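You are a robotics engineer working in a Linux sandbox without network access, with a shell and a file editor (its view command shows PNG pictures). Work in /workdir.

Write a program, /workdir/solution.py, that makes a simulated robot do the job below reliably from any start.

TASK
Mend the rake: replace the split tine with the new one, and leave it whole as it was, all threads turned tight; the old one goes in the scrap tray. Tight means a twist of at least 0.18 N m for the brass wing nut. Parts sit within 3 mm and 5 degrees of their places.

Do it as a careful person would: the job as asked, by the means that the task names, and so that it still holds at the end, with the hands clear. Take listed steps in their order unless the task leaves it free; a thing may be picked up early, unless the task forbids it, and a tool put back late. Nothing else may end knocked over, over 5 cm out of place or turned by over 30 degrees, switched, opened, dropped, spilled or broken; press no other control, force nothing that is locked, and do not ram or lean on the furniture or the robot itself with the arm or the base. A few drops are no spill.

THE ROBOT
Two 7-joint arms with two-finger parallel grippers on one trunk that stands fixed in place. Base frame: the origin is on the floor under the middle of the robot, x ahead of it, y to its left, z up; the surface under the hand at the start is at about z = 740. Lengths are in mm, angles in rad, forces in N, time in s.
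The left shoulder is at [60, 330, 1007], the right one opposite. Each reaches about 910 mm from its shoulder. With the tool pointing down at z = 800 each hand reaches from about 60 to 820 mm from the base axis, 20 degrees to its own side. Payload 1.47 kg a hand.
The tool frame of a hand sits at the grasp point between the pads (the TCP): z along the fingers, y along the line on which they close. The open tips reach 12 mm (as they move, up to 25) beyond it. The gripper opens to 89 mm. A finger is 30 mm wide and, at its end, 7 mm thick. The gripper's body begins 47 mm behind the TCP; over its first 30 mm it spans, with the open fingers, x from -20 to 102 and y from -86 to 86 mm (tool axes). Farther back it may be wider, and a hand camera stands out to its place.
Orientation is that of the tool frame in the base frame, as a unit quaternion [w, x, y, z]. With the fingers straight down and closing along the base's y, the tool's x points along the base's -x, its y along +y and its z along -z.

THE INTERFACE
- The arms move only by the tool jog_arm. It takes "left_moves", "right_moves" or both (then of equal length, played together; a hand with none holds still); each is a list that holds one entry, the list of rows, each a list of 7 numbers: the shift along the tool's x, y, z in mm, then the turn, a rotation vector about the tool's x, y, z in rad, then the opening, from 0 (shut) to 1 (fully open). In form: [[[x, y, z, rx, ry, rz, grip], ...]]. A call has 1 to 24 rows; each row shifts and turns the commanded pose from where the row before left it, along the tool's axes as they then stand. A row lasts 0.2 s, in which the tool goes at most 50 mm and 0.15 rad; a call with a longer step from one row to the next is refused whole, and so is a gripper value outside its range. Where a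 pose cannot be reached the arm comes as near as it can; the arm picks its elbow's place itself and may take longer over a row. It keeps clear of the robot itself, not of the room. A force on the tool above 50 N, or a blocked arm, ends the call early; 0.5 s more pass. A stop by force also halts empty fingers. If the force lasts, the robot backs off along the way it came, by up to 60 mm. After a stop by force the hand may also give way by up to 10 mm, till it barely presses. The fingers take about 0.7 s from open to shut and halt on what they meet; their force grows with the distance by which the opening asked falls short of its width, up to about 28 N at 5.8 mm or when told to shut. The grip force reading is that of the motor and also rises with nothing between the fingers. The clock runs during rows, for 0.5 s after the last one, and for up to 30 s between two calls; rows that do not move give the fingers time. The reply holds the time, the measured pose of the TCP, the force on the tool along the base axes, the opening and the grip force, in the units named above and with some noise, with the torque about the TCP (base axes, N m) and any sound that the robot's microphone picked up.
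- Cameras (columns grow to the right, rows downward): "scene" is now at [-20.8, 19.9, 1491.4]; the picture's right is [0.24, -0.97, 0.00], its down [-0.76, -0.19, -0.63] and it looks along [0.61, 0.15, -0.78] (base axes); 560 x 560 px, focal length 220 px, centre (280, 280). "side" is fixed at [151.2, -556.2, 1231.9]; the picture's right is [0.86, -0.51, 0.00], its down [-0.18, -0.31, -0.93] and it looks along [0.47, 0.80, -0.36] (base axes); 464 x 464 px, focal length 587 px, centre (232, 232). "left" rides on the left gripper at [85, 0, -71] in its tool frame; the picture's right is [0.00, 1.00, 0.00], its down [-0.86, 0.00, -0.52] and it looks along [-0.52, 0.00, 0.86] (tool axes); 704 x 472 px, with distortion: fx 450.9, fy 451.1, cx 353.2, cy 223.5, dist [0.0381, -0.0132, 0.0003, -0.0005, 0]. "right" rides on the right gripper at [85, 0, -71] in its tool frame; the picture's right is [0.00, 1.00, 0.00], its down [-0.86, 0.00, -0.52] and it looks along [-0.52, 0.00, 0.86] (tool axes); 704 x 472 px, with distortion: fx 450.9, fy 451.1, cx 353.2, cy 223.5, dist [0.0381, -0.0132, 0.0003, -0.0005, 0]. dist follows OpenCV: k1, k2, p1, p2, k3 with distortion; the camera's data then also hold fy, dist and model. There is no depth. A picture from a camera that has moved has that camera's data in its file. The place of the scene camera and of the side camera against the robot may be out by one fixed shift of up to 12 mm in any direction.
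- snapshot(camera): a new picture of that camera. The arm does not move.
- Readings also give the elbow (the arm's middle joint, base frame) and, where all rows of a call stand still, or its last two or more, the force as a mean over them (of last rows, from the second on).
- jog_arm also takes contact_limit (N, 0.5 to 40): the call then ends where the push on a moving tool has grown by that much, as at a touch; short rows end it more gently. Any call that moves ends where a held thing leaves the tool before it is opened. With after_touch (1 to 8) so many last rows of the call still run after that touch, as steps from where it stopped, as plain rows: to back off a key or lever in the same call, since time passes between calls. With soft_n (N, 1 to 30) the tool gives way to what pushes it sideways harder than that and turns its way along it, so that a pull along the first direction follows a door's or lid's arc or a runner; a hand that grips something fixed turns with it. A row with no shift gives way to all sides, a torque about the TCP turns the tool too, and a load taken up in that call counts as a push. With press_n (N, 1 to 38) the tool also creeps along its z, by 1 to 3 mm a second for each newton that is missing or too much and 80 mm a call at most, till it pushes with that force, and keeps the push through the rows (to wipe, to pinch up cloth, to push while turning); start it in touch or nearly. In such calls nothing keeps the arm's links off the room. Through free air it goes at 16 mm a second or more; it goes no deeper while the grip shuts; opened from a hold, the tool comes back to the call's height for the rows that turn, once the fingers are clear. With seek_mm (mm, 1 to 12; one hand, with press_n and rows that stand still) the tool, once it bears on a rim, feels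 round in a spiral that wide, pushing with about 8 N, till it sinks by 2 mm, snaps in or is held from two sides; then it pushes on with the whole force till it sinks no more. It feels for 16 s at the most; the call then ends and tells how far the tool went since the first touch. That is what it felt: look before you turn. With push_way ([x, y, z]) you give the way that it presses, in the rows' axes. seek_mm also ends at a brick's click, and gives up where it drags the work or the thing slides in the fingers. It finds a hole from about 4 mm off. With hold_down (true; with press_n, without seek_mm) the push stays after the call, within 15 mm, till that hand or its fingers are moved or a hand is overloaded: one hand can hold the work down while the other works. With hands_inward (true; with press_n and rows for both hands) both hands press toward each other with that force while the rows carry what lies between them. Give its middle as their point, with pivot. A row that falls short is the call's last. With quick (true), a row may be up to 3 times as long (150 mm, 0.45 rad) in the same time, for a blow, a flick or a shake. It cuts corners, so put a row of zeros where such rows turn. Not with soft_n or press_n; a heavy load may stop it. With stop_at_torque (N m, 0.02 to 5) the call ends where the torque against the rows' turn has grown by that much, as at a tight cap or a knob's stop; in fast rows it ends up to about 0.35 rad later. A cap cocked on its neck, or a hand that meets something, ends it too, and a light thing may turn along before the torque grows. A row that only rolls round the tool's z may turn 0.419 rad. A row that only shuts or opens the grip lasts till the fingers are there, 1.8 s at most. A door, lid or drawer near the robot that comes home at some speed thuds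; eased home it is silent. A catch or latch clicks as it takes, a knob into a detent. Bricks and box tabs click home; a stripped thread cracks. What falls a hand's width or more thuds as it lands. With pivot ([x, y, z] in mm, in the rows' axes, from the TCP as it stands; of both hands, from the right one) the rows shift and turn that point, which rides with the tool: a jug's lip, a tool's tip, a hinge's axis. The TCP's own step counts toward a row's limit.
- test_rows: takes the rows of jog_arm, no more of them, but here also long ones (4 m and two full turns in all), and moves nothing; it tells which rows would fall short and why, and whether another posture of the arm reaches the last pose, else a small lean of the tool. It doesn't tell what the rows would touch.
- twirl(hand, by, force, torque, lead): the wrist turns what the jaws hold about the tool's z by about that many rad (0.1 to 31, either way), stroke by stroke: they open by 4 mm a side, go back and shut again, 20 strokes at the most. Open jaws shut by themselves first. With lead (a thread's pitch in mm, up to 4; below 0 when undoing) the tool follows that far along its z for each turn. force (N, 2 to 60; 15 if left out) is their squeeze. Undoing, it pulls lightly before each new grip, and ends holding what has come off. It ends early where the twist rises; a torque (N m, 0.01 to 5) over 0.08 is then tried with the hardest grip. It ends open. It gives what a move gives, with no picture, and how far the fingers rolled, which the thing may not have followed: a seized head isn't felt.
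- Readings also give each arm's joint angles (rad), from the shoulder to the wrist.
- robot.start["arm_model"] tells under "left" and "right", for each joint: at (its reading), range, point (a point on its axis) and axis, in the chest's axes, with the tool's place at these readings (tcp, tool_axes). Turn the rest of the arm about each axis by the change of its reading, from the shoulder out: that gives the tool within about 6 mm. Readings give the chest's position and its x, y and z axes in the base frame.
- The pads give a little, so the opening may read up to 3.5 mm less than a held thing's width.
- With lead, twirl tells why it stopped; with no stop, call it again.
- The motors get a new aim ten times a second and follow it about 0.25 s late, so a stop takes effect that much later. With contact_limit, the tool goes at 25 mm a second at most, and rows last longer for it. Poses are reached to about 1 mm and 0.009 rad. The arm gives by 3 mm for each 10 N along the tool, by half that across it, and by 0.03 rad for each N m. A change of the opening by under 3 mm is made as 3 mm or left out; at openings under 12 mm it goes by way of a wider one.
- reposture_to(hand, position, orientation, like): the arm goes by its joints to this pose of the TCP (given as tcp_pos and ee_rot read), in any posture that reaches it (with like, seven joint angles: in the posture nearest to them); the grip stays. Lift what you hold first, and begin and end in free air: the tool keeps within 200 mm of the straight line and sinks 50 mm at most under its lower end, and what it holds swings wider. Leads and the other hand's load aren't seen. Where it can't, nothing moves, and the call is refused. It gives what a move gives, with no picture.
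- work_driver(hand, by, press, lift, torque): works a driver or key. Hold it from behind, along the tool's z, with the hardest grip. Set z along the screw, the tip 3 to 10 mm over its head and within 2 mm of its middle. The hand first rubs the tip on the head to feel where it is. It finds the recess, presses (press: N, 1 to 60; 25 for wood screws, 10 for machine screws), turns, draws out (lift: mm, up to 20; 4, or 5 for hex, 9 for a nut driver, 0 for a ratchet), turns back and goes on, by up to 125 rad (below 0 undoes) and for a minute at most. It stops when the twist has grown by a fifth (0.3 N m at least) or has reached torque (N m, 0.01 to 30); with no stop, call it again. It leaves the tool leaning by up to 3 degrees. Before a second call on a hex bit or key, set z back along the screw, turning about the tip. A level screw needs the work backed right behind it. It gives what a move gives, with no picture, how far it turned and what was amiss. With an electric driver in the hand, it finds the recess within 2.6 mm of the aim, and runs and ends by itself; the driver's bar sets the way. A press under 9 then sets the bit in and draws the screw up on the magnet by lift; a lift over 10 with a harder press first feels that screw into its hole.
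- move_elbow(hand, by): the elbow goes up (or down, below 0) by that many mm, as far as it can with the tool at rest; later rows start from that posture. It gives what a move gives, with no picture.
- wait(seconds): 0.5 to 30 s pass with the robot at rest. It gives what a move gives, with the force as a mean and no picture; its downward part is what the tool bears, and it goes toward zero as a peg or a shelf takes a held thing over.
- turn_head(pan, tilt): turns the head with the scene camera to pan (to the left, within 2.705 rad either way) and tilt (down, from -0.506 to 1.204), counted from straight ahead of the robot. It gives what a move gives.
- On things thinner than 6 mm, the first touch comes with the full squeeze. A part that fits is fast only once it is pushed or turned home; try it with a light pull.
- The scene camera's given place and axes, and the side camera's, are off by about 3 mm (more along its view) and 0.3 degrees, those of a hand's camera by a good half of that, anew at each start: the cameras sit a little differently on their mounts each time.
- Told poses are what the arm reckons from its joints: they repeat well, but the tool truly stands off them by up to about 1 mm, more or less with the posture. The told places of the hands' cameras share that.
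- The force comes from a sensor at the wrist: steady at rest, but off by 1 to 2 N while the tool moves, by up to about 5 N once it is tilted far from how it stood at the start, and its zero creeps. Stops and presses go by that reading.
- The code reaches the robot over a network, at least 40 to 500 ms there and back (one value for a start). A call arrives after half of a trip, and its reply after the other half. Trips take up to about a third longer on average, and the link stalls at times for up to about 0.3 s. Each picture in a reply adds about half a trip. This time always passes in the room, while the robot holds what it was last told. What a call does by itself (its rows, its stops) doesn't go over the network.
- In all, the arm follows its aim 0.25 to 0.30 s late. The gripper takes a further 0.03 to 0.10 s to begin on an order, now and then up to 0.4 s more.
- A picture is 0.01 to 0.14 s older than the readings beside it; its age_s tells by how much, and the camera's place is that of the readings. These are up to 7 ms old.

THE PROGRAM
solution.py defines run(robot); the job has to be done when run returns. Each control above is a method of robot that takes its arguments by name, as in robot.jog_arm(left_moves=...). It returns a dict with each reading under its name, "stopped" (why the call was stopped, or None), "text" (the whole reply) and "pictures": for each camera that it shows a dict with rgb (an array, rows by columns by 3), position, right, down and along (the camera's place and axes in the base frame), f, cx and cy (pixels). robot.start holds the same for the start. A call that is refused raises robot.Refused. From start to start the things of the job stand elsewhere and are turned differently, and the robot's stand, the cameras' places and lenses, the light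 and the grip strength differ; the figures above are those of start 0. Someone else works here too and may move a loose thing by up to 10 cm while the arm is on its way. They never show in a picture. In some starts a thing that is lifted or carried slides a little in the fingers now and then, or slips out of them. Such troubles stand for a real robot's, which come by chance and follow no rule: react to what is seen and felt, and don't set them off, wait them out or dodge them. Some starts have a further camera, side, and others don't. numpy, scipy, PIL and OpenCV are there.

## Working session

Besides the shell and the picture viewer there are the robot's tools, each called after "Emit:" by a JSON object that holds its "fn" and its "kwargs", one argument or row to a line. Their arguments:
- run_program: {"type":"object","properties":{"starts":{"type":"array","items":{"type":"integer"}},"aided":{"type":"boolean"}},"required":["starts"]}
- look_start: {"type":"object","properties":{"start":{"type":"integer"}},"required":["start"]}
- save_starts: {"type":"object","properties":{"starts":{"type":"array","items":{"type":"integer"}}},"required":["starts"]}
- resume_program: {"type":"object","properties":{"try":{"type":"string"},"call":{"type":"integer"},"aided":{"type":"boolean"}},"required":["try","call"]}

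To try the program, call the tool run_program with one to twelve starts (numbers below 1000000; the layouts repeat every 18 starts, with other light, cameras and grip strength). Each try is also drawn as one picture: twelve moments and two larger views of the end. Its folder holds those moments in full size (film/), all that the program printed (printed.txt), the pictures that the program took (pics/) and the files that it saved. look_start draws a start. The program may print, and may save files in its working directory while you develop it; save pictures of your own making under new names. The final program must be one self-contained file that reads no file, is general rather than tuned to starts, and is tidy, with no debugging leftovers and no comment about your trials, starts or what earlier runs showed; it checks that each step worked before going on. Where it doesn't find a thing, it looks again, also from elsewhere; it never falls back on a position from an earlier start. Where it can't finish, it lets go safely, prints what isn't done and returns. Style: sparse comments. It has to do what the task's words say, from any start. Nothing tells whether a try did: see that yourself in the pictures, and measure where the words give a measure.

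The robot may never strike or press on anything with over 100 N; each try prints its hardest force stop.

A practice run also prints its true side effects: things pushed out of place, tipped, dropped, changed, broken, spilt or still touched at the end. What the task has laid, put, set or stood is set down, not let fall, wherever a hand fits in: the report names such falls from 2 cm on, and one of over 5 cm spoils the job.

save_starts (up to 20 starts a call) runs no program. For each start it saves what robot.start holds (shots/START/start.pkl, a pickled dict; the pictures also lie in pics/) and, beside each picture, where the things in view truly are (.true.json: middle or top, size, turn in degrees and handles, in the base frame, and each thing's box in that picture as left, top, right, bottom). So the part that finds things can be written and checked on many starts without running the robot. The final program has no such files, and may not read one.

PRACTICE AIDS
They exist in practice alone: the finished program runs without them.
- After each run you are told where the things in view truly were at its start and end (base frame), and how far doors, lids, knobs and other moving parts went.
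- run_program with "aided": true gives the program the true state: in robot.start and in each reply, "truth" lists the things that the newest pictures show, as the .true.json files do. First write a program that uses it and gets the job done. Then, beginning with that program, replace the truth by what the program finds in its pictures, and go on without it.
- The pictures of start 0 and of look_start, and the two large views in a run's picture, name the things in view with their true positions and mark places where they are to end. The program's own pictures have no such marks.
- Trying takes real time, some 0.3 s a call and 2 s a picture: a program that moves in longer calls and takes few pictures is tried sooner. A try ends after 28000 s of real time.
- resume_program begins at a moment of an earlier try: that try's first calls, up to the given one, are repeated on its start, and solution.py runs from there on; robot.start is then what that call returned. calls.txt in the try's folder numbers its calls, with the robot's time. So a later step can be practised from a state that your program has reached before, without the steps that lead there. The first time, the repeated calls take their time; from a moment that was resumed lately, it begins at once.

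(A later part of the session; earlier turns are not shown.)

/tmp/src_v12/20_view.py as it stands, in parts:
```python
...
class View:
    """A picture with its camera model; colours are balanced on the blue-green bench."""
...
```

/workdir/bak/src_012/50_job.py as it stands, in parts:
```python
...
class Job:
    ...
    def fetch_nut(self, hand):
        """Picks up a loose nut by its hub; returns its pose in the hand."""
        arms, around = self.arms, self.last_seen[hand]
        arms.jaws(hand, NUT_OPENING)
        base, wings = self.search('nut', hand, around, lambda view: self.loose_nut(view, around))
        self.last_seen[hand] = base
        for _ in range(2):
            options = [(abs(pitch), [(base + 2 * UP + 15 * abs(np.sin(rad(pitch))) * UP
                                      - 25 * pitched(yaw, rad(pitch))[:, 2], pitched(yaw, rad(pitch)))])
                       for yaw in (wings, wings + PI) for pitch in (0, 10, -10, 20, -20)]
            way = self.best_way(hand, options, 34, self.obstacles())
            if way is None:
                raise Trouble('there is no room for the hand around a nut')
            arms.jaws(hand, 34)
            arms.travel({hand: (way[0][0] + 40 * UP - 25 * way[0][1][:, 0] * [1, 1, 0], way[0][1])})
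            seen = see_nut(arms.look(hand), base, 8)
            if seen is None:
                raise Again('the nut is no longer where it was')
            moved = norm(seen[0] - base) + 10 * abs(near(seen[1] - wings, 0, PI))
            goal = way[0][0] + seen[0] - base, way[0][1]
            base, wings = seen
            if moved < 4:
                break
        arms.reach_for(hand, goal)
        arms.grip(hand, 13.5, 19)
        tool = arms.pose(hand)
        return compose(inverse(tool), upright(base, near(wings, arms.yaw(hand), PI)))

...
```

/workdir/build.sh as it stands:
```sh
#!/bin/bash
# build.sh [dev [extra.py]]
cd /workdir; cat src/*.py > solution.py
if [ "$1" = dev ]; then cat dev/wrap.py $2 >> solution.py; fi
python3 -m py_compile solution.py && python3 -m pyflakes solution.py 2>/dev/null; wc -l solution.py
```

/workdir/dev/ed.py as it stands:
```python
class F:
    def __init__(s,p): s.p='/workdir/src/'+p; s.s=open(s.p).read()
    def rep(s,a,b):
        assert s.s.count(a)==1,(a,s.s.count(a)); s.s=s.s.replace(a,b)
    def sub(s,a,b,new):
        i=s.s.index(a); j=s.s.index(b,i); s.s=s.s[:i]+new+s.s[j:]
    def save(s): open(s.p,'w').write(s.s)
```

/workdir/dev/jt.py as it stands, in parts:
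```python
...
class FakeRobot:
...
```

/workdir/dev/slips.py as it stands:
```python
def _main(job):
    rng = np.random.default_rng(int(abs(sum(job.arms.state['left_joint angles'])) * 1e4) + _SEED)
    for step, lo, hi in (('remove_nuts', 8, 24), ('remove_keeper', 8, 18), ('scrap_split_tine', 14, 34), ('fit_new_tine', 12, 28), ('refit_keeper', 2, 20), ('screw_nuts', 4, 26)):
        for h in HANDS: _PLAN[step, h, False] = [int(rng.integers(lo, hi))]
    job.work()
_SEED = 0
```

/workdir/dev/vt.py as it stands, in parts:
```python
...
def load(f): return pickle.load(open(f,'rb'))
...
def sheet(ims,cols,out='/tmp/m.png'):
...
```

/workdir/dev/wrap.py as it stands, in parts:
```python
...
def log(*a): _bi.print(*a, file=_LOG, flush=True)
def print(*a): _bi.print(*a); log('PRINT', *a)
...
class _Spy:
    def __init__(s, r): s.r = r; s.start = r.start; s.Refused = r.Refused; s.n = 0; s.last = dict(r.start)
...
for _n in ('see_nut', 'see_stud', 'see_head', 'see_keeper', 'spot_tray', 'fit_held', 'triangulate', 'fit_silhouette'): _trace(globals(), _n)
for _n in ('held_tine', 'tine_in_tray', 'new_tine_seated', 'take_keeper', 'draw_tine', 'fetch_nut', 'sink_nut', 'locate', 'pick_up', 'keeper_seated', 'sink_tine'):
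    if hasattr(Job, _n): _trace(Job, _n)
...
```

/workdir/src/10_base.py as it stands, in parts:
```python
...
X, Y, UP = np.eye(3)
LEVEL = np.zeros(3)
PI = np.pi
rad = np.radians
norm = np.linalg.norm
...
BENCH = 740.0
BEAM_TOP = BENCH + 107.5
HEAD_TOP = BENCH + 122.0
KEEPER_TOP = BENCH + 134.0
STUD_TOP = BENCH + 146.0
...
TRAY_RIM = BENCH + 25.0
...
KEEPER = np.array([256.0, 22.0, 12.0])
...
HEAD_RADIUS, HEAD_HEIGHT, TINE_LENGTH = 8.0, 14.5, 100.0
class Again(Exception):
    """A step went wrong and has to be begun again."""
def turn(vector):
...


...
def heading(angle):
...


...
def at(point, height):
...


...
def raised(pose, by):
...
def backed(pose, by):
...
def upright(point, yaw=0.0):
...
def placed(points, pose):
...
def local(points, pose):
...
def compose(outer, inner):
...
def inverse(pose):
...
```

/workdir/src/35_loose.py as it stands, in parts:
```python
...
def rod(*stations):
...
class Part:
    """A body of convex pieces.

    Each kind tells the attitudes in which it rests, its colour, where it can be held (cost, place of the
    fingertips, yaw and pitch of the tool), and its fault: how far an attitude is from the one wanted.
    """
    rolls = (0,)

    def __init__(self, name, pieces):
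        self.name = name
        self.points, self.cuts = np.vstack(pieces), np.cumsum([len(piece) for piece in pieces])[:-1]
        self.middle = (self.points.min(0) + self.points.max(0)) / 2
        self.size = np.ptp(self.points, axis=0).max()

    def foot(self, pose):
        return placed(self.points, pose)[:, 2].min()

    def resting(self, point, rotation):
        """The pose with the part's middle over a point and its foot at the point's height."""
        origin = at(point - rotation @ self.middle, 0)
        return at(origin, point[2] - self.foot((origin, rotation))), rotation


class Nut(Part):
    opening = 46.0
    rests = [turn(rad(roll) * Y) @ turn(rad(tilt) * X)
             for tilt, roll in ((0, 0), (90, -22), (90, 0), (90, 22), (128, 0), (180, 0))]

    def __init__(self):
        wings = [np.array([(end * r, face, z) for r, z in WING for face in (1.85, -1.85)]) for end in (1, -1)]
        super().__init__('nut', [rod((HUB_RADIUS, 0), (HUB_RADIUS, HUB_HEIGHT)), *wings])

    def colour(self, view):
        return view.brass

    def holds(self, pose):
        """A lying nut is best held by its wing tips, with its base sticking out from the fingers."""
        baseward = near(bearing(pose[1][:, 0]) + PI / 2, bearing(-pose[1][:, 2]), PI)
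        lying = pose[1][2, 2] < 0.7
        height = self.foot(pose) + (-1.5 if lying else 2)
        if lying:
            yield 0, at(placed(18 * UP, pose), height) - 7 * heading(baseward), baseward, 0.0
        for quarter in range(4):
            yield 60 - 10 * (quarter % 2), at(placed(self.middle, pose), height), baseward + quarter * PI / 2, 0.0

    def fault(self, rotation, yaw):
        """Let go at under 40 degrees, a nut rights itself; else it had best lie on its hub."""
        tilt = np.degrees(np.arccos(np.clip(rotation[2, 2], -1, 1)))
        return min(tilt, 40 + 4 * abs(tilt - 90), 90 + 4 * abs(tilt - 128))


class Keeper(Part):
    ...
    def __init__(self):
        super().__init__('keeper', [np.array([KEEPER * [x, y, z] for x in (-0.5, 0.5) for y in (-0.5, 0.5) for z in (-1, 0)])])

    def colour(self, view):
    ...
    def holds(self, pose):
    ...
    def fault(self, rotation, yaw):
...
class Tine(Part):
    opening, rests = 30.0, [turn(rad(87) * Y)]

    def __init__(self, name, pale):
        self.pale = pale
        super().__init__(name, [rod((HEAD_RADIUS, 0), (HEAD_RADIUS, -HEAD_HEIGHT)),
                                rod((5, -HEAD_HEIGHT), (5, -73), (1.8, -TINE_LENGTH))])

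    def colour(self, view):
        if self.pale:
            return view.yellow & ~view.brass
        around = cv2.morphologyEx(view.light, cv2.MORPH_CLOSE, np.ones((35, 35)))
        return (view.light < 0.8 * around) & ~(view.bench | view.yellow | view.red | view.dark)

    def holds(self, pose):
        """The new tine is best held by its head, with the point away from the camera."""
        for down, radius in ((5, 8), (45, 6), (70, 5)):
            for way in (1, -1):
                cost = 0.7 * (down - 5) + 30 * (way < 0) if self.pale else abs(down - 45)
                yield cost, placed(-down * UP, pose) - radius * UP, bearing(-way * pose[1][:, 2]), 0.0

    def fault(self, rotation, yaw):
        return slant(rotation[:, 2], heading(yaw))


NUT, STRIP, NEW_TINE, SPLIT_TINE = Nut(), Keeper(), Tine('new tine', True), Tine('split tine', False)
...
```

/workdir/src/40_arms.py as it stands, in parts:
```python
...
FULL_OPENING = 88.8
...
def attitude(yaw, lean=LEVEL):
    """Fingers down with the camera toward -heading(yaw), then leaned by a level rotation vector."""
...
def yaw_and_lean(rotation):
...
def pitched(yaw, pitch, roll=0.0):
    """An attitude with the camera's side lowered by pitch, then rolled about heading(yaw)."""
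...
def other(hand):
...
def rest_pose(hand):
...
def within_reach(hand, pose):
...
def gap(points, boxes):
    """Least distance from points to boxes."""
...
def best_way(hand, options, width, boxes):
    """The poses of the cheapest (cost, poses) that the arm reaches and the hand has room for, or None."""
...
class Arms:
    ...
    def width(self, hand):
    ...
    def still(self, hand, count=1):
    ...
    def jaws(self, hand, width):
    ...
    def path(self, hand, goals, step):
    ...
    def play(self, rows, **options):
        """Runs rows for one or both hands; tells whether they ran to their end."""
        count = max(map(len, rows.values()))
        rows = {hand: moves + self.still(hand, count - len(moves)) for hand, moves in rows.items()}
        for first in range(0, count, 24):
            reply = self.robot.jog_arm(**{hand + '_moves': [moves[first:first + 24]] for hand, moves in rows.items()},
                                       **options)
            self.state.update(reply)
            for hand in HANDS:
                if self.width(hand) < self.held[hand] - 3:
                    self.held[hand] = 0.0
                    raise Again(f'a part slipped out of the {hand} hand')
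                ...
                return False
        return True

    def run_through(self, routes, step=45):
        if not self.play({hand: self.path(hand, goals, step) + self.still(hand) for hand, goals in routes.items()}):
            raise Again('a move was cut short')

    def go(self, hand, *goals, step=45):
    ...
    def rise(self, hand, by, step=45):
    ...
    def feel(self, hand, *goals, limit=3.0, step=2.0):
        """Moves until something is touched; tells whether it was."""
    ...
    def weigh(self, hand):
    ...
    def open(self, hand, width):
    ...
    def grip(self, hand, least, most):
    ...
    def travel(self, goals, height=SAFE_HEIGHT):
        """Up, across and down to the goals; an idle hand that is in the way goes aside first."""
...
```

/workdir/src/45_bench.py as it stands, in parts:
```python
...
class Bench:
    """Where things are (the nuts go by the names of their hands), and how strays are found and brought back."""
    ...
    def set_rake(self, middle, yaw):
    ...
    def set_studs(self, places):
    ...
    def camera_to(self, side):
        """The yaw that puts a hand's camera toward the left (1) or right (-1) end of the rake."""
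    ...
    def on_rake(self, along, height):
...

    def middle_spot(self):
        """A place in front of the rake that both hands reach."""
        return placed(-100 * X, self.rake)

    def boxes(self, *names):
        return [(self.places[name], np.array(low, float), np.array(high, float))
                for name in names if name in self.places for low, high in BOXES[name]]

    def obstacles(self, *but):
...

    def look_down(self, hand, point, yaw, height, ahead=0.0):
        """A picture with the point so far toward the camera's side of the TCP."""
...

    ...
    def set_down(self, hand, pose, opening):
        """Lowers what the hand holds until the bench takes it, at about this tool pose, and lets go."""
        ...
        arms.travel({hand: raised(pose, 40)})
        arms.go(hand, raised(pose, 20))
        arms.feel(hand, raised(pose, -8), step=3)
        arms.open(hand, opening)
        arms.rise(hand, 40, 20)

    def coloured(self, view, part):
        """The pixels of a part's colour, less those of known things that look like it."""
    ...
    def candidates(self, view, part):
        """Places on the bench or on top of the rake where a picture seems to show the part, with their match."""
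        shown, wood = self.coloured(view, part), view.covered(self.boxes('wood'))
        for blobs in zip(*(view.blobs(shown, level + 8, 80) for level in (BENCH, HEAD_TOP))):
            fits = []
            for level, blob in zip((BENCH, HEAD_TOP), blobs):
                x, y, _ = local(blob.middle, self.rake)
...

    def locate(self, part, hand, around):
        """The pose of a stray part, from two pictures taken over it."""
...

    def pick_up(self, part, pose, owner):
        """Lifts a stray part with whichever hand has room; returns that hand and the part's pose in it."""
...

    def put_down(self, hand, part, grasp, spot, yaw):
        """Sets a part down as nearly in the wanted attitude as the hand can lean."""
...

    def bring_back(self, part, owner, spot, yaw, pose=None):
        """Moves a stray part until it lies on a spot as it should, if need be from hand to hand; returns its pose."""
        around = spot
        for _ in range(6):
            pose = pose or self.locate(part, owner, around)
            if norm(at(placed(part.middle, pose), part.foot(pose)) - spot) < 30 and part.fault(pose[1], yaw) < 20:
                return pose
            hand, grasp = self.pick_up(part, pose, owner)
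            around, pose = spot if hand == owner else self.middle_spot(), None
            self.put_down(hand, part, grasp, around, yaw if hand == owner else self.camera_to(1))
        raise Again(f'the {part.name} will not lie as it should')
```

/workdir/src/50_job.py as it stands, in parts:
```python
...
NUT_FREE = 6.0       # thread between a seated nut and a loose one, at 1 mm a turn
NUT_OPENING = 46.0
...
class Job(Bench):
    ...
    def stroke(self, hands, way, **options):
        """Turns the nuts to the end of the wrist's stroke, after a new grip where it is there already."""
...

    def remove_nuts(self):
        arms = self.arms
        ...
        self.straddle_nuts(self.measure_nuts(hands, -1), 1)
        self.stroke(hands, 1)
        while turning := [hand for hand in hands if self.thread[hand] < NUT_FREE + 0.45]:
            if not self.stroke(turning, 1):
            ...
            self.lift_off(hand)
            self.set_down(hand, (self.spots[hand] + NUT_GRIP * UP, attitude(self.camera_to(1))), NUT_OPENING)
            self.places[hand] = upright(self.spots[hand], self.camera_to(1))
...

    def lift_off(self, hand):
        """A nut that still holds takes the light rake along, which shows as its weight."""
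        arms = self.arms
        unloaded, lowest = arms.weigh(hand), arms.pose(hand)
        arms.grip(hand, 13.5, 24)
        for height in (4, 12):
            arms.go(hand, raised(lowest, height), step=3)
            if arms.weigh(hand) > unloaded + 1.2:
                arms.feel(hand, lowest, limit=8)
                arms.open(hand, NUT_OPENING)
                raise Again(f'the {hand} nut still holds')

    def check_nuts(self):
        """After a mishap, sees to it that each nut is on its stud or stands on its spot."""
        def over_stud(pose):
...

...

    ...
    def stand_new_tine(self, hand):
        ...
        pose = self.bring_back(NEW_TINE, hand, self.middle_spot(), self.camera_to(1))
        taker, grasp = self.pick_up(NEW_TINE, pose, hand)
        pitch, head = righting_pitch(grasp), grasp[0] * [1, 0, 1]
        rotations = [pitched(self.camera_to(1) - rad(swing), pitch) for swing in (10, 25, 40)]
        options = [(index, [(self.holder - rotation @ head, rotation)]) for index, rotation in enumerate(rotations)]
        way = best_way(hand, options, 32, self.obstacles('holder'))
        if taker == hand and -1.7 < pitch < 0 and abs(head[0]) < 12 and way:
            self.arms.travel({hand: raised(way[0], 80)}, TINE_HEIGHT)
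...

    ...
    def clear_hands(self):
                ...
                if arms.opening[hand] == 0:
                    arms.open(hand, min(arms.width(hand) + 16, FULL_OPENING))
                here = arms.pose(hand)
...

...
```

```bash
cd /workdir && python3 - <<'EOF'
exec(open('dev/ed.py').read())
f=F('35_loose.py')
f.rep("""    rolls = (0,)

""","""    rolls, perch, slack = (0,), HEAD_TOP, 130.0

""")
f.rep("    opening = 46.0\n","    opening, perch = 46.0, KEEPER_TOP\n")
f.rep("""        height = self.foot(pose) + (-1.5 if lying else 2)
""","""        height = self.perch + 1.5 if pose[0][2] > BEAM_TOP else self.foot(pose) + (-1.5 if lying else 2)
""")
f.rep("""else it had best lie on its hub.\"\"\"""","""else it had best lie on its hub, base to the robot.\"\"\"""")
f.rep("        return min(tilt, 40 + 4 * abs(tilt - 90), 90 + 4 * abs(tilt - 128))","        return min(tilt, min(48 + 4 * abs(tilt - 90), 98 + 4 * abs(tilt - 128)) - 8 * rotation[0, 2])")
f.rep("""        super().__init__('keeper', [np.array([KEEPER * [x, y, z] for x in (-0.5, 0.5) for y in (-0.5, 0.5) for z in (-1, 0)])])
""","""        corners = itertools.product(np.linspace(-0.5, 0.5, 9), (-0.5, 0.5), (-1, 0))
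        super().__init__('keeper', [KEEPER * list(corners)])
""")
f.rep("    opening, rests = 30.0, [turn(rad(87) * Y)]","    opening, rests, slack = 30.0, [turn(rad(87) * Y)], 0.0")
f.rep("rod((5, -HEAD_HEIGHT), (5, -73), (1.8","rod((5, -HEAD_HEIGHT), (5, -45), (5, -73), (1.8")
f.save()

f=F('40_arms.py')
f.rep("""                if self.width(hand) < self.held[hand] - 3:
""","""                gone = f'({hand} hand): the held thing left' in reply['text']
                if self.held[hand] and (gone or self.width(hand) < self.held[hand] - 3):
""")
f.rep("""        if not self.play({hand: self.path(hand, goals, step) + self.still(hand) for hand, goals in routes.items()}):
            raise Again('a move was cut short')
""","""        for _ in range(2):
            if self.play({hand: self.path(hand, goals, step) + self.still(hand) for hand, goals in routes.items()}):
                return
            if 'the held thing left' not in self.state['text']:
                break
        raise Again('a move was cut short')
""")
f.save()

f=F('45_bench.py')
f.sub("    def middle_spot(self):","    def boxes(",'''    def middle_spot(self):
        """Bare bench in front of the rake that both hands reach."""
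        spots = [placed(-distance * X, self.rake) for distance in range(100, 261, 10)]
        return max(spots, key=lambda spot: min(gap(np.linspace(spot - 50 * Y, spot + 50 * Y, 5), self.obstacles()), 45))

''')
f.rep("""    def look_down(""","""    def obstacles_above(self, height, *but):
        boxes = self.obstacles(*but, *['fittings'] * bool(height > BENCH + 80))
        return [(place, low, high) for place, low, high in boxes if place[0][2] + high[2] > height + 6]

    def look_down(""")
f.rep("""        arms.go(hand, raised(pose, 20))
        arms.feel(""","""        arms.go(hand, raised(pose, 20))
        arms.held[hand] = 0.0
        arms.feel(""")
f.rep("for level in (BENCH, HEAD_TOP))):","for level in (BENCH, part.perch))):")
f.rep("zip((BENCH, HEAD_TOP), blobs)","zip((BENCH, part.perch), blobs)")
f.sub("    def pick_up(","    def put_down(",'''    def send_hand(self, owner, options, width, boxes):
        """Brings a hand, the owner if it can, to the first pose of the best way; returns the hand and the way."""
        for hand in (owner, other(owner)):
            if way := best_way(hand, options, width, boxes):
                self.arms.travel({other(hand): rest_pose(other(hand))})
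                self.arms.jaws(hand, width)
                self.arms.travel({hand: way[0]})
                return hand, way
        return None, None

    def pick_up(self, part, pose, owner):
        """Lifts a stray part; returns the hand that holds it and its pose in it, or None if no hand has room."""
        arms, foot, options = self.arms, part.foot(pose), []
        for cost, tips, yaw, slope in part.holds(pose):
            for pitch in (0, 20, -20, -40):
                rotation = pitched(yaw, slope + rad(pitch))
                goal = tips - rotation @ [12 * np.sign(pitch), 0, 25], rotation
                options.append((cost + abs(pitch), [backed(goal, 70), backed(goal, 30), goal, raised(backed(goal, 70), 60)]))
        hand, way = self.send_hand(owner, options, part.opening, self.obstacles_above(foot))
        if hand is None:
            return None, None
        start, close, goal, _ = way
        arms.go(hand, close)
        if arms.feel(hand, goal, limit=5, step=4) and norm(arms.pose(hand)[0] - goal[0]) > 6:
            arms.go(hand, start)
            raise Again(f'the {hand} hand met something beside the {part.name}')
        arms.grip(hand, 7, part.opening - 5)
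        grasp = compose(inverse(arms.pose(hand)), pose)
        arms.go(hand, close, step=6)
        arms.go(hand, start, within_reach(hand, raised(start, max(STUD_TOP - 45 - foot, 0))))
        return hand, grasp

    def drag(self, part, pose, owner):
        """Wipes a part that no hand can get around toward open bench, with shut fingers; returns about where."""
        arms, foot, options = self.arms, part.foot(pose), []
        points, middle = placed(part.points, pose), at(placed(part.middle, pose), foot)
        boxes = self.obstacles_above(foot)
        for angle, length in itertools.product(self.yaw + rad(np.arange(0, 360, 30)), (40, 80)):
            shift = length * heading(angle)
            rooms = [gap(points + share * shift, boxes) for share in np.linspace(0, 1, 9)]
            if min(rooms) < min(rooms[0], 3) or rooms[-1] < rooms[0] + 15:
                continue
            for behind, lean, quarter in itertools.product((22, 11, 0), (0, 20, 35, 50), range(4)):
                rotation = attitude(angle + quarter * PI / 2, rad(lean) * heading(angle + PI / 2))
                start = middle - behind * heading(angle) + 8 * UP - 25 * rotation[:, 2], rotation
                cost = lean / 2 - 1.5 * behind - min(rooms[-1], 70) + length / 8 - 10 * (quarter % 2)
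                options.append((cost, [backed(raised(start, 30), 60), raised(start, 30), start, (start[0] + shift, rotation)]))
        hand, way = self.send_hand(owner, options, 0, self.obstacles_above(foot, 'plates'))
        if hand is None or foot > BENCH + 80:
            raise Again(f'there is no room for a hand around the {part.name}')
        shift = way[3][0] - way[2][0]
        arms.go(hand, way[1])
        arms.feel(hand, raised(way[2], -14), step=4)
        point, rotation = arms.pose(hand)
        arms.feel(hand, (point + shift - UP, rotation), limit=12, step=5)
        arms.rise(hand, 40, 20)
        return middle + shift

''')
f.sub("        around = spot\n","        raise Again(f'the {part.name} will not",'''        around = spot
        for _ in range(8):
            pose = pose or self.locate(part, owner, around)
            off = norm(at(placed(part.middle, pose), part.foot(pose)) - spot)
            roomy = gap(placed(part.points, pose), self.obstacles()) > 45 and part.foot(pose) < BENCH + 8
            if part.fault(pose[1], yaw) < 20 and (off < 30 or roomy and off < part.slack):
                return pose
            hand, grasp = self.pick_up(part, pose, owner)
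            if hand is None:
                around = self.drag(part, pose, owner)
            else:
                around = spot if hand == owner else self.middle_spot()
                self.put_down(hand, part, grasp, around, yaw if hand == owner else self.camera_to(1))
            pose = None
''')
f.save()

f=F('50_job.py')
f.sub("        self.stroke(hands, 1)\n","            self.set_down(hand, (self.spots[hand]","""        turning = [hand for hand in hands if self.thread[hand] < NUT_FREE - 0.5]
        while turning:
            self.undo(turning)
            turning = [hand for hand in turning if self.thread[hand] < NUT_FREE + 0.45]
        arms.play({hand: arms.jaws(hand, NUT_OPENING) for hand in hands})
        for hand in hands:
            while not self.lift_off(hand):
                self.undo([hand])
""")
f.sub("    def lift_off(self, hand):","    def check_nuts(",'''    def lift_off(self, hand):
        """Tells whether the nut came off; one that still holds takes the light rake along, which shows as its weight."""
        arms = self.arms
        unloaded, lowest = arms.weigh(hand), arms.pose(hand)
        arms.grip(hand, 13.5, 24)
        for height in (4, 12):
            arms.go(hand, raised(lowest, height), step=3)
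            if arms.weigh(hand) > unloaded + 1.2:
                arms.feel(hand, lowest, limit=8)
                arms.open(hand, NUT_OPENING)
                return False
        return True

''')
f.rep("    def remove_nuts(self):",'''    def undo(self, hands):
        threads = [self.thread[hand] for hand in hands]
        if max(threads) > NUT_FREE + 3 or not self.stroke(hands, 1, stop_at_torque=0.5 if min(threads) > 1 else 2.0):
            raise Again('a nut does not come off')

    def remove_nuts(self):''')
f.rep("""        taker, grasp = self.pick_up(NEW_TINE, pose, hand)
""","""        taker, grasp = self.pick_up(NEW_TINE, pose, hand)
        if taker != hand:
            raise Again('the new tine cannot be picked up')
""")
f.rep("if taker == hand and -1.7","if -1.7")
f.rep("arms.open(hand, min(arms.width(hand) + 16, FULL_OPENING))","arms.open(hand, np.clip(arms.width(hand) + 16, 30, FULL_OPENING))")
f.save()
EOF
sed -i "s/'pick_up', 'keeper_seated'/'pick_up', 'drag', 'keeper_seated'/" dev/wrap.py
./build.sh; cat > /tmp/t.py <<'EOF'
exec(open('/workdir/dev/jt.py').read())
class A:
    def __getattr__(s,n): return lambda *a,**k: None
    def pose(s,h): return LEVEL,np.eye(3)
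def test(rx,ry,part,p,R,owner,tray=None):
    j=Bench(FakeRobot({})); j.set_rake(np.array([rx,ry,0.]),PI/2); j.places['holder']=upright(j.on_rake(-250,BENCH))
    if tray: j.places['tray']=upright([*tray[:2],TRAY_RIM],rad(tray[2]))
    j.arms=A(); pose=part.resting(np.array(p,float),R); got=[]
    sh=j.send_hand
    def spy(*a):
        t=time.time(); r=sh(*a); got.append(r)
        if r[0]:
            y,l=yaw_and_lean(r[1][2][1]); print('  ',r[0],'yaw',round(np.degrees(y)%360),'lean',np.degrees(l[:2]).round(),'tips',local(placed(25*UP,r[1][2]),j.rake).round(),'shift',(r[1][3][0]-r[1][2][0]).round(),len(a[1]),f'{time.time()-t:.1f}s')
        return r
    j.send_hand=spy; print(part.name,local(np.array(p),j.rake))
    if j.pick_up(part,pose,owner)[0] is None:
        try: j.drag(part,pose,owner)
        except Again as e: print('  ',e)
test(620,-70,STRIP,(562,-65,740),turn(PI/2*UP),'right')
test(570,-70,STRIP,(518,-65,740),turn(PI/2*UP),'right')
test(570,-70,STRIP,(545,-65,748),turn(PI/2*UP),'right')
test(670,70,STRIP,(590,65,740),turn(PI/2*UP),'left')
test(670,70,STRIP,(570,65,740),turn(PI/2*UP),'left')
test(570,30,NUT,(612,-170,740),turn(rad(156)*UP)@turn(PI/2*X),'right')
test(670,-20,NUT,(698,356,744),turn(rad(128)*UP)@turn(PI/2*X),'left',(702,308,-118))
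test(670,-20,NUT,(620,80,740),turn(rad(128)*UP)@turn(PI/2*X),'left',(702,308,-118))
test(670,-20,NUT,(645,60,748),turn(rad(128)*UP)@turn(PI/2*X),'left',(702,308,-118))
test(570,-20,NEW_TINE,(520,-20,740),turn(rad(90)*UP)@turn(rad(87)*Y),'right')
test(570,-20,NEW_TINE,(545,-20,748),turn(rad(90)*UP)@turn(rad(87)*Y),'right')
test(570,-20,NEW_TINE,(570,-215,740),turn(rad(0)*UP)@turn(rad(87)*Y),'right')
test(570,-20,NEW_TINE,(630,-80,740),turn(rad(90)*UP)@turn(rad(87)*Y),'right')
test(620,-20,SPLIT_TINE,(680,80,740),turn(rad(60)*UP)@turn(rad(87)*Y),'left')
test(670,-20,SPLIT_TINE,(730,80,740),turn(rad(60)*UP)@turn(rad(87)*Y),'left')
EOF
python3 /tmp/t.py
```

```text
1713 solution.py
keeper [-58.   5.   0.]
   right yaw 90 lean [ -0. -35.] tips [-36.   5.   8.] shift [-80.   0.   0.] 480 0.0s
keeper [-52.   5.   0.]
   right yaw 270 lean [ -0. -35.] tips [-30.   5.   8.] shift [-80.   0.   0.] 480 0.0s
keeper [-25.   5.   8.]
   right yaw 270 lean [ -0. -35.] tips [-25.   5.  16.] shift [-80.   0.   0.] 384 0.2s
keeper [-80.  -5.   0.]
   left yaw 270 lean [ -0. -20.] tips [-58.  -5.   8.] shift [-40.   0.   0.] 480 0.0s
keeper [-100.   -5.    0.]
   left yaw 90 lean [ 0. -0.] tips [-100.   -5.    1.] shift [  0.   0. 130.] 40 0.0s
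nut [  42. -200.    0.]
   right yaw 150 lean [10. 17.] tips [  23. -189.    8.] shift [ 69. -40.   0.] 288 0.1s
nut [ 28. 376.   4.]
   left yaw 180 lean [ 0. -0.] tips [ 28. 376.  12.] shift [  0. -40.   0.] 48 0.0s
nut [-50. 100.   0.]
   left yaw 90 lean [ -0. -35.] tips [-28. 100.   8.] shift [-80.   0.   0.] 384 0.1s
nut [-25.  80.   8.]
   left yaw 90 lean [ -0. -35.] tips [-25.  80.  16.] shift [-80.   0.   0.] 336 0.3s
new tine [-50.   0.   0.]
   right yaw 270 lean [ -0. -35.] tips [-28.  -0.   8.] shift [-80.   0.   0.] 480 0.1s
new tine [-25.   0.   8.]
   right yaw 270 lean [ -0. -35.] tips [-25.   0.  16.] shift [-80.   0.   0.] 480 0.2s
new tine [   0. -195.    0.]
   there is no room for a hand around the new tine
new tine [ 60. -60.   0.]
   right yaw 120 lean [30. 18.] tips [ 49. -41.   8.] shift [ 40. -69.   0.] 144 0.0s
split tine [ 60. 100.   0.]
   left yaw 150 lean [-17.  10.] tips [54. 90.  8.] shift [40. 69.  0.] 240 0.0s
split tine [ 60. 100.   0.]
   there is no room for a hand around the split tine
```

```bash
cd /workdir && python3 - <<'EOF'
exec(open('dev/ed.py').read())
f=F('45_bench.py')
f.rep("""        hand, way = self.send_hand(owner, options, 0, self.obstacles_above(foot, 'plates'))
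        if hand is None or foot > BENCH + 80:
""","""        hand, way = self.send_hand(owner, options if foot < BENCH + 80 else [], 0, self.obstacles_above(foot, 'plates'))
        if hand is None:
""")
f.save()
EOF
cat > dev/sm <<'EOF'
#!/bin/bash
# sm rundir [from [to]] : events only
awk -v a=${2:-0} -v b=${3:-9999} '/^[0-9]+ /{n=$1} n>=a&&n<=b{ if ($0 ~ /^STEP/) print n, $1, $2, $7; else if ($0 ~ /^PRINT|INJECTED| locate ->| drag ->| pick_up ->|hardest.*stopped|Error|^ +T /) print n, $0}' /workdir/runs/$1/log.txt | sed 's/brass wing //; s/  */ /g; s/\[ /[/g; s/ \]/]/g; s/, / /g; s/ x=\[[^]]*\]//; s/PRINT //; s/\.0\b//g; s/\(\.[0-9][0-9]\)[0-9]/\1/g; s/(the readings.*//' | awk '{k=$0; sub(/^[0-9]+ /,"",k)} !(k ~ /^T /) || !s[k]++' | cut -c1-${W:-130}
EOF
chmod +x dev/sm; ./build.sh dev dev/slips.py
```

```text
1811 solution.py
```

Emit:
{"fn": "run_program", "kwargs": {
  "starts": [400,403,407,410],
  "aided": true
}}

```text
start 400: the program ran to its end; ended at 632 s after 321 calls; force stops 0; side effects: none; picture: runs/015_start400/film.png
truly, at the start (base frame, mm): tine middle [570.0, 164.0, 812.0], turned -90.0 degrees; tine middle [570.0, 136.0, 812.0], turned -90.0 degrees; tine middle [570.0, 108.0, 812.0], turned -90.0 degrees; tine middle [570.0, 80.0, 812.0], turned -90.0 degrees; tine middle [570.0, -170.0, 798.0], turned -90.0 degrees; tine middle [570.0, 24.0, 812.0], turned -90.0 degrees; tine middle [570.0, -4.0, 812.0], turned -90.0 degrees; keeper strip middle [570.0, 80.0, 868.0], turned -90.0 degrees; brass wing nut middle [570.0, 192.0, 884.0], turned -90.0 degrees; brass wing nut middle [570.0, -32.0, 884.0], turned -90.0 degrees; split tine middle [570.0, 52.0, 812.0], turned -90.0 degrees; rake scrap top [561.0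, 414.0, 744.0], turned -78.0 degrees
truly, at the end (base frame, mm): tine middle [569.0, 163.0, 812.0], turned -90.0 degrees; tine middle [569.0, 135.0, 812.0], turned -90.0 degrees; tine middle [570.0, 107.0, 812.0], turned -90.0 degrees; tine middle [569.0, 79.0, 812.0], turned -90.0 degrees; tine middle [495.0, -43.0, 746.0], turned -6.0 degrees; tine middle [570.0, 23.0, 812.0], turned -90.0 degrees; tine middle [570.0, -5.0, 812.0], turned -90.0 degrees; keeper strip middle [457.0, 70.0, 746.0], turned -86.0 degrees; brass wing nut middle [419.0, 312.0, 750.0], turned -89.0 degrees; brass wing nut middle [421.0, -134.0, 750.0], turned -88.0 degrees; split tine middle [560.0, 409.0, 750.0], turned 109.0 degrees; rake scrap top [561.0, 414.0, 744.0], turned -78.0 degrees; scrap tray middle [561.0, 414.0, 752.0], turned -78.0 degrees; olive rake middle [683.0, 79.0, 853.0], turned -90.0 degrees
Setback: a part slipped out of the left hand.
Setback: a part slipped out of the right hand.
Setback: a nut does not come off.
Setback: a part slipped out of the left hand.
Setback: a part slipped out of the left hand.
Setback: a part slipped out of the right hand.
Setback: there is no room for a hand around the new tine.
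Setback: there is no room for a hand around the new tine.
Setback: there is no room for a hand around the new tine.
Setback: there is no room for a hand around the new tine.
Setback: there is no room for a hand around the new tine.
Setback: there is no room for a hand around the new tine.
Not done: fit the new tine; put the keeper back; screw the nuts tight.
time 632.3 calls 321

start 403: the program ran to its end; ended at 1067 s after 509 calls; force stops 0; side effects: rake tine split was dropped, not set down; picture: runs/015_start403/film.png
truly, at the start (base frame, mm): tine middle [670.0, 64.0, 812.0], turned -90.0 degrees; tine middle [670.0, 36.0, 812.0], turned -90.0 degrees; tine middle [670.0, 8.0, 812.0], turned -90.0 degrees; tine middle [670.0, -20.0, 812.0], turned -90.0 degrees; tine middle [670.0, -270.0, 798.0], turned -90.0 degrees; tine middle [670.0, -76.0, 812.0], turned -90.0 degrees; tine middle [670.0, -104.0, 812.0], turned -90.0 degrees; keeper strip middle [670.0, -20.0, 868.0], turned -90.0 degrees; brass wing nut middle [670.0, 92.0, 884.0], turned -90.0 degrees; brass wing nut middle [670.0, -132.0, 884.0], turned -90.0 degrees; split tine middle [670.0, -48.0, 812.0], turned -90.0 degrees; rake scrap top [702.0, 307.0, 744.0], turned -117.0 degrees
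truly, at the end (base frame, mm): tine middle [670.0, 64.0, 812.0], turned -90.0 degrees; tine middle [670.0, 36.0, 812.0], turned -91.0 degrees; tine middle [670.0, 8.0, 812.0], turned -87.0 degrees; tine middle [670.0, -20.0, 812.0], turned -88.0 degrees; tine middle [670.0, -48.0, 812.0], turned 112.0 degrees; tine middle [670.0, -77.0, 812.0], turned -91.0 degrees; tine middle [670.0, -104.0, 812.0], turned -89.0 degrees; keeper strip middle [670.0, -21.0, 868.0], turned -90.0 degrees; brass wing nut middle [671.0, 92.0, 884.0], turned 27.0 degrees; brass wing nut middle [669.0, -132.0, 884.0], turned 54.0 degrees; split tine middle [732.0, 286.0, 750.0], turned 171.0 degrees; rake scrap top [702.0, 307.0, 744.0], turned -117.0 degrees; scrap tray middle [702.0, 307.0, 752.0], turned -117.0 degrees
Setback: a part slipped out of the left hand.
Setback: a part slipped out of the right hand.
Setback: a part slipped out of the right hand.
Setback: a part slipped out of the left hand.
Setback: a part slipped out of the right hand.
Setback: a part slipped out of the right hand.
Setback: the new tine had fallen.
Setback: a part slipped out of the right hand.
Setback: a part slipped out of the left hand.
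Setback: a part slipped out of the right hand.
Setback: the nut is no longer where it was.
The left nut is tight at 0.52 N m.
The right nut is tight at 0.59 N m.
The rake is mended.
time 1067.0 calls 509

start 407: the program ran to its end; ended at 1345 s after 656 calls; force stops 0; side effects: rake tine split was dropped, not set down; picture: runs/015_start407/film.png
truly, at the start (base frame, mm): tine middle [570.0, 114.0, 812.0], turned -90.0 degrees; tine middle [570.0, 86.0, 812.0], turned -90.0 degrees; tine middle [570.0, 58.0, 812.0], turned -90.0 degrees; tine middle [570.0, 30.0, 812.0], turned -90.0 degrees; tine middle [570.0, -220.0, 798.0], turned -90.0 degrees; tine middle [570.0, -26.0, 812.0], turned -90.0 degrees; tine middle [570.0, -54.0, 812.0], turned -90.0 degrees; keeper strip middle [570.0, 30.0, 868.0], turned -90.0 degrees; brass wing nut middle [570.0, 142.0, 884.0], turned -90.0 degrees; brass wing nut middle [570.0, -82.0, 884.0], turned -90.0 degrees; split tine middle [570.0, 2.0, 812.0], turned -90.0 degrees; rake scrap top [696.0, 358.0, 744.0], turned -129.0 degrees; olive rake middle [684.0, 30.0, 853.0], turned -90.0 degrees
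truly, at the end (base frame, mm): tine middle [569.0, 114.0, 812.0], turned -83.0 degrees; tine middle [570.0, 86.0, 812.0], turned -92.0 degrees; tine middle [569.0, 58.0, 812.0], turned -90.0 degrees; tine middle [569.0, 30.0, 812.0], turned -90.0 degrees; tine middle [570.0, -220.0, 798.0], turned -90.0 degrees; tine middle [570.0, -26.0, 812.0], turned -90.0 degrees; tine middle [569.0, -54.0, 812.0], turned -90.0 degrees; keeper strip middle [405.0, 29.0, 746.0], turned -90.0 degrees; brass wing nut middle [421.0, 245.0, 750.0], turned 91.0 degrees; brass wing nut middle [420.0, -185.0, 750.0], turned -89.0 degrees; split tine middle [616.0, 328.0, 769.0], turned -50.0 degrees; rake scrap top [696.0, 358.0, 744.0], turned -129.0 degrees; scrap tray middle [696.0, 358.0, 752.0], turned -129.0 degrees; olive rake middle [683.0, 30.0, 853.0], turned -90.0 degrees
Setback: a part slipped out of the left hand.
Setback: a part slipped out of the right hand.
Setback: a part slipped out of the left hand.
Setback: a part slipped out of the left hand.
Setback: the split tine is nowhere to be seen.
Setback: the split tine is nowhere to be seen.
Setback: the split tine is nowhere to be seen.
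Setback: the split tine is nowhere to be seen.
Setback: the split tine is nowhere to be seen.
Setback: the split tine is nowhere to be seen.
Not done: put the split tine in the tray; fit the new tine; put the keeper back; screw the nuts tight.
time 1345.3 calls 656

start 410: the program ran to its end; ended at 822 s after 431 calls; force stops 0; side effects: none; picture: runs/015_start410/film.png
truly, at the start (base frame, mm): tine middle [620.0, 14.0, 812.0], turned -90.0 degrees; tine middle [620.0, -14.0, 812.0], turned -90.0 degrees; tine middle [620.0, -42.0, 812.0], turned -90.0 degrees; tine middle [620.0, -70.0, 812.0], turned -90.0 degrees; tine middle [620.0, -320.0, 798.0], turned -90.0 degrees; tine middle [620.0, -126.0, 812.0], turned -90.0 degrees; tine middle [620.0, -154.0, 812.0], turned -90.0 degrees; keeper strip middle [620.0, -70.0, 868.0], turned -90.0 degrees; brass wing nut middle [620.0, 42.0, 884.0], turned -90.0 degrees; brass wing nut middle [620.0, -182.0, 884.0], turned -90.0 degrees; split tine middle [620.0, -98.0, 812.0], turned -90.0 degrees; rake scrap top [712.0, 137.0, 744.0], turned -65.0 degrees; olive rake middle [734.0, -70.0, 853.0], turned -90.0 degrees
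truly, at the end (base frame, mm): tine middle [621.0, 14.0, 812.0], turned -90.0 degrees; tine middle [620.0, -14.0, 812.0], turned -90.0 degrees; tine middle [620.0, -42.0, 812.0], turned -90.0 degrees; tine middle [620.0, -70.0, 812.0], turned -91.0 degrees; tine middle [620.0, -98.0, 812.0], turned -104.0 degrees; tine middle [620.0, -126.0, 812.0], turned -84.0 degrees; tine middle [620.0, -154.0, 812.0], turned -84.0 degrees; keeper strip middle [620.0, -70.0, 868.0], turned -90.0 degrees; brass wing nut middle [621.0, 42.0, 884.0], turned -159.0 degrees; brass wing nut middle [619.0, -182.0, 884.0], turned 60.0 degrees; split tine middle [715.0, 136.0, 750.0], turned -155.0 degrees; rake scrap top [712.0, 137.0, 744.0], turned -65.0 degrees; olive rake middle [734.0, -71.0, 853.0], turned -90.0 degrees
Setback: a part slipped out of the left hand.
Setback: a part slipped out of the right hand.
Setback: a nut does not come off.
Setback: a nut does not come off.
Setback: a nut does not come off.
Setback: a part slipped out of the right hand.
Setback: a part slipped out of the left hand.
Setback: a part slipped out of the right hand.
Setback: a part slipped out of the right hand.
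Setback: a part slipped out of the left hand.
Setback: a part slipped out of the right hand.
The left nut is tight at 0.58 N m.
The right nut is tight at 0.90 N m.
The rake is mended.
time 822.2 calls 431
```

```bash
cd /workdir; for s in 400 407; do echo == $s; dev/sm 015_start$s 40 | head -62; done
```

```text
== 400
45 INJECTED slip left [419.4 294.7 936.1]
47 Setback: a part slipped out of the left hand.
56 T nut [276 327 748] -70 90 [734 762]
60 locate -> <[285.29 330.2 748.29] z=[-0.94 -0.31 0]>
67 pick_up -> (left <[-0.33 -8.59 17.24] z=[0.00 1 -0.00]>)
74 T nut [418 296 748] 90 90 [734 762]
78 locate -> <[406.79 295.17 748.29] z=[1 0.02 0]>
85 pick_up -> (left <[-32.9 0.96 9.51] z=[0.93 0 0.34]>)
92 T nut [433 297 748] 17 90 [734 762]
96 locate -> <[428.7 307.01 748.29] z=[0.31 -0.94 0]>
103 pick_up -> (left <[-24.88 0.88 16.49] z=[1 0.00 0]>)
110 T nut [419 312 750] -89 0 [740 761]
114 locate -> <[418.71 311.27 740.] z=[0 0 1]>
128 INJECTED slip right [570.1 -30.5 919.4]
130 Setback: a part slipped out of the right hand.
149 Setback: a nut does not come off.
172 STEP remove_keeper 357
178 INJECTED slip left [527.8 133.3 935.1]
180 Setback: a part slipped out of the left hand.
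189 T keeper strip [457 70 746] -86 0 [740 752]
189 T nut [421 -134 750] -88 0 [740 761]
193 locate -> <[456.75 70.6 752.] z=[0 0 1]>
193 STEP find_split_tine 395.7
195 STEP scrap_split_tine 400.4
201 INJECTED slip left [568.7 57.4 984.6]
203 Setback: a part slipped out of the left hand.
222 STEP fit_new_tine 448.8
229 INJECTED slip right [569.6 -40.6 1016]
231 Setback: a part slipped out of the right hand.
240 T tine [495 -43 746] -6 87 [733 760]
240 T split tine [560 409 750] 109 87 [740 761]
246 locate -> <[500.9 5.74 748.81] z=[0.13 0.98 0.05]>
246 pick_up -> (None None)
246 Setback: there is no room for a hand around the new tine.
260 locate -> <[501.33 5.61 748.81] z=[0.13 0.98 0.05]>
260 pick_up -> (None None)
260 Setback: there is no room for a hand around the new tine.
274 locate -> <[501.68 5.81 748.81] z=[0.14 0.98 0.05]>
274 pick_up -> (None None)
274 Setback: there is no room for a hand around the new tine.
288 locate -> <[501.26 5.76 748.81] z=[0.13 0.98 0.05]>
288 pick_up -> (None None)
288 Setback: there is no room for a hand around the new tine.
304 locate -> <[501.25 5.59 748.81] z=[0.13 0.98 0.05]>
304 pick_up -> (None None)
304 Setback: there is no room for a hand around the new tine.
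318 locate -> <[501.39 5.83 748.81] z=[0.13 0.98 0.05]>
318 pick_up -> (None None)
318 Setback: there is no room for a hand around the new tine.
320 Not done: fit the new tine; put the keeper back; screw the nuts tight.
320 STEP withdraw 628.9
== 407
43 INJECTED slip left [570 142.2 914.3]
45 Setback: a part slipped out of the left hand.
78 INJECTED slip right [569.4 -81.9 913.8]
80 Setback: a part slipped out of the right hand.
103 STEP remove_keeper 218.4
109 INJECTED slip left [405.4 86.1 935.3]
111 Setback: a part slipped out of the left hand.
120 T keeper strip [381 -1 746] -70 180 [740 752]
120 T nut [421 245 750] 91 0 [740 761]
120 T nut [420 -185 750] -89 0 [740 761]
124 locate -> <[380.73 -1.71 752.] z=[0 0 1]>
131 pick_up -> (left <[0.18 -0.61 13.4] z=[0.00 0.00 -1]>)
138 T keeper strip [405 29 746] -90 180 [740 752]
142 locate -> <[404.83 30.21 752.] z=[0 0 1]>
142 STEP find_split_tine 293.1
144 STEP scrap_split_tine 297.6
151 INJECTED slip left [686.1 345.6 1015.2]
153 Setback: a part slipped out of the left hand.
163 T split tine [616 328 769] -50 117 [739 800]
231 Setback: the split tine is nowhere to be seen.
325 Setback: the split tine is nowhere to be seen.
405 Setback: the split tine is nowhere to be seen.
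485 Setback: the split tine is nowhere to be seen.
565 Setback: the split tine is nowhere to be seen.
653 Setback: the split tine is nowhere to be seen.
655 Not done: put the split tine in the tray; fit the new tine; put the keeper back; screw the nuts tight.
655 STEP withdraw 1341.3
```

```bash
cd /workdir && ls runs/015_start407/1[5-7]*.pkl | head -12; cat > /tmp/t.py <<'EOF'
exec(open('/workdir/dev/jt.py').read())
ims=[]
for f in sorted(glob.glob('runs/015_start407/1[5-7]*look_down*.pkl'))[:4]:
    d=load(f); j=Bench(FakeRobot({})); j.set_studs(d['studs']); j.on_stud=set(); j.places=d['places']
    v=View(d['pic'],d['err']); print(f[-40:],[(round(m,2),p.round()) for m,p in j.candidates(v,SPLIT_TINE)])
    im=v.image[:,:,::-1].astype(np.uint8).copy(); m=im.copy(); m[SPLIT_TINE.colour(v)]=(255,0,255); m[j.coloured(v,SPLIT_TINE)]=(0,255,255)
    ims+=[cv2.resize(im,None,fx=.6,fy=.6),cv2.resize(m,None,fx=.6,fy=.6)]
sheet(ims,4)
EOF
python3 /tmp/t.py
```

```text
runs/015_start407/158_scrap_split_tine-draw_tine_left.pkl
runs/015_start407/160_tine_in_tray-look_down_left.pkl
runs/015_start407/163_search-look_down_left.pkl
runs/015_start407/165_search-look_down_left.pkl
runs/015_start407/167_search-look_down_left.pkl
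runs/015_start407/169_search-look_down_left.pkl
runs/015_start407/171_search-look_down_left.pkl
runs/015_start407/173_search-look_down_left.pkl
runs/015_start407/175_search-look_down_left.pkl
runs/015_start407/177_examine-look_down_left.pkl
t407/160_tine_in_tray-look_down_left.pkl [(np.float64(0.47), array([731., 321., 740.])), (np.float64(0.47), array([601., 325., 740.]))]
5_start407/163_search-look_down_left.pkl [(np.float64(0.26), array([602., 310., 740.])), (np.float64(0.44), array([686.,  47., 740.])), (np.float64(0.33), array([687.,  35., 740.])), (np.float64(0.23), array([563., -10., 740.]))]
5_start407/165_search-look_down_left.pkl [(np.float64(0.39), array([734., 327., 740.])), (np.float64(0.2), array([655., 310., 740.])), (np.float64(0.52), array([605., 330., 740.]))]
5_start407/167_search-look_down_left.pkl [(np.float64(0.57), array([667.,  46., 740.]))]
```

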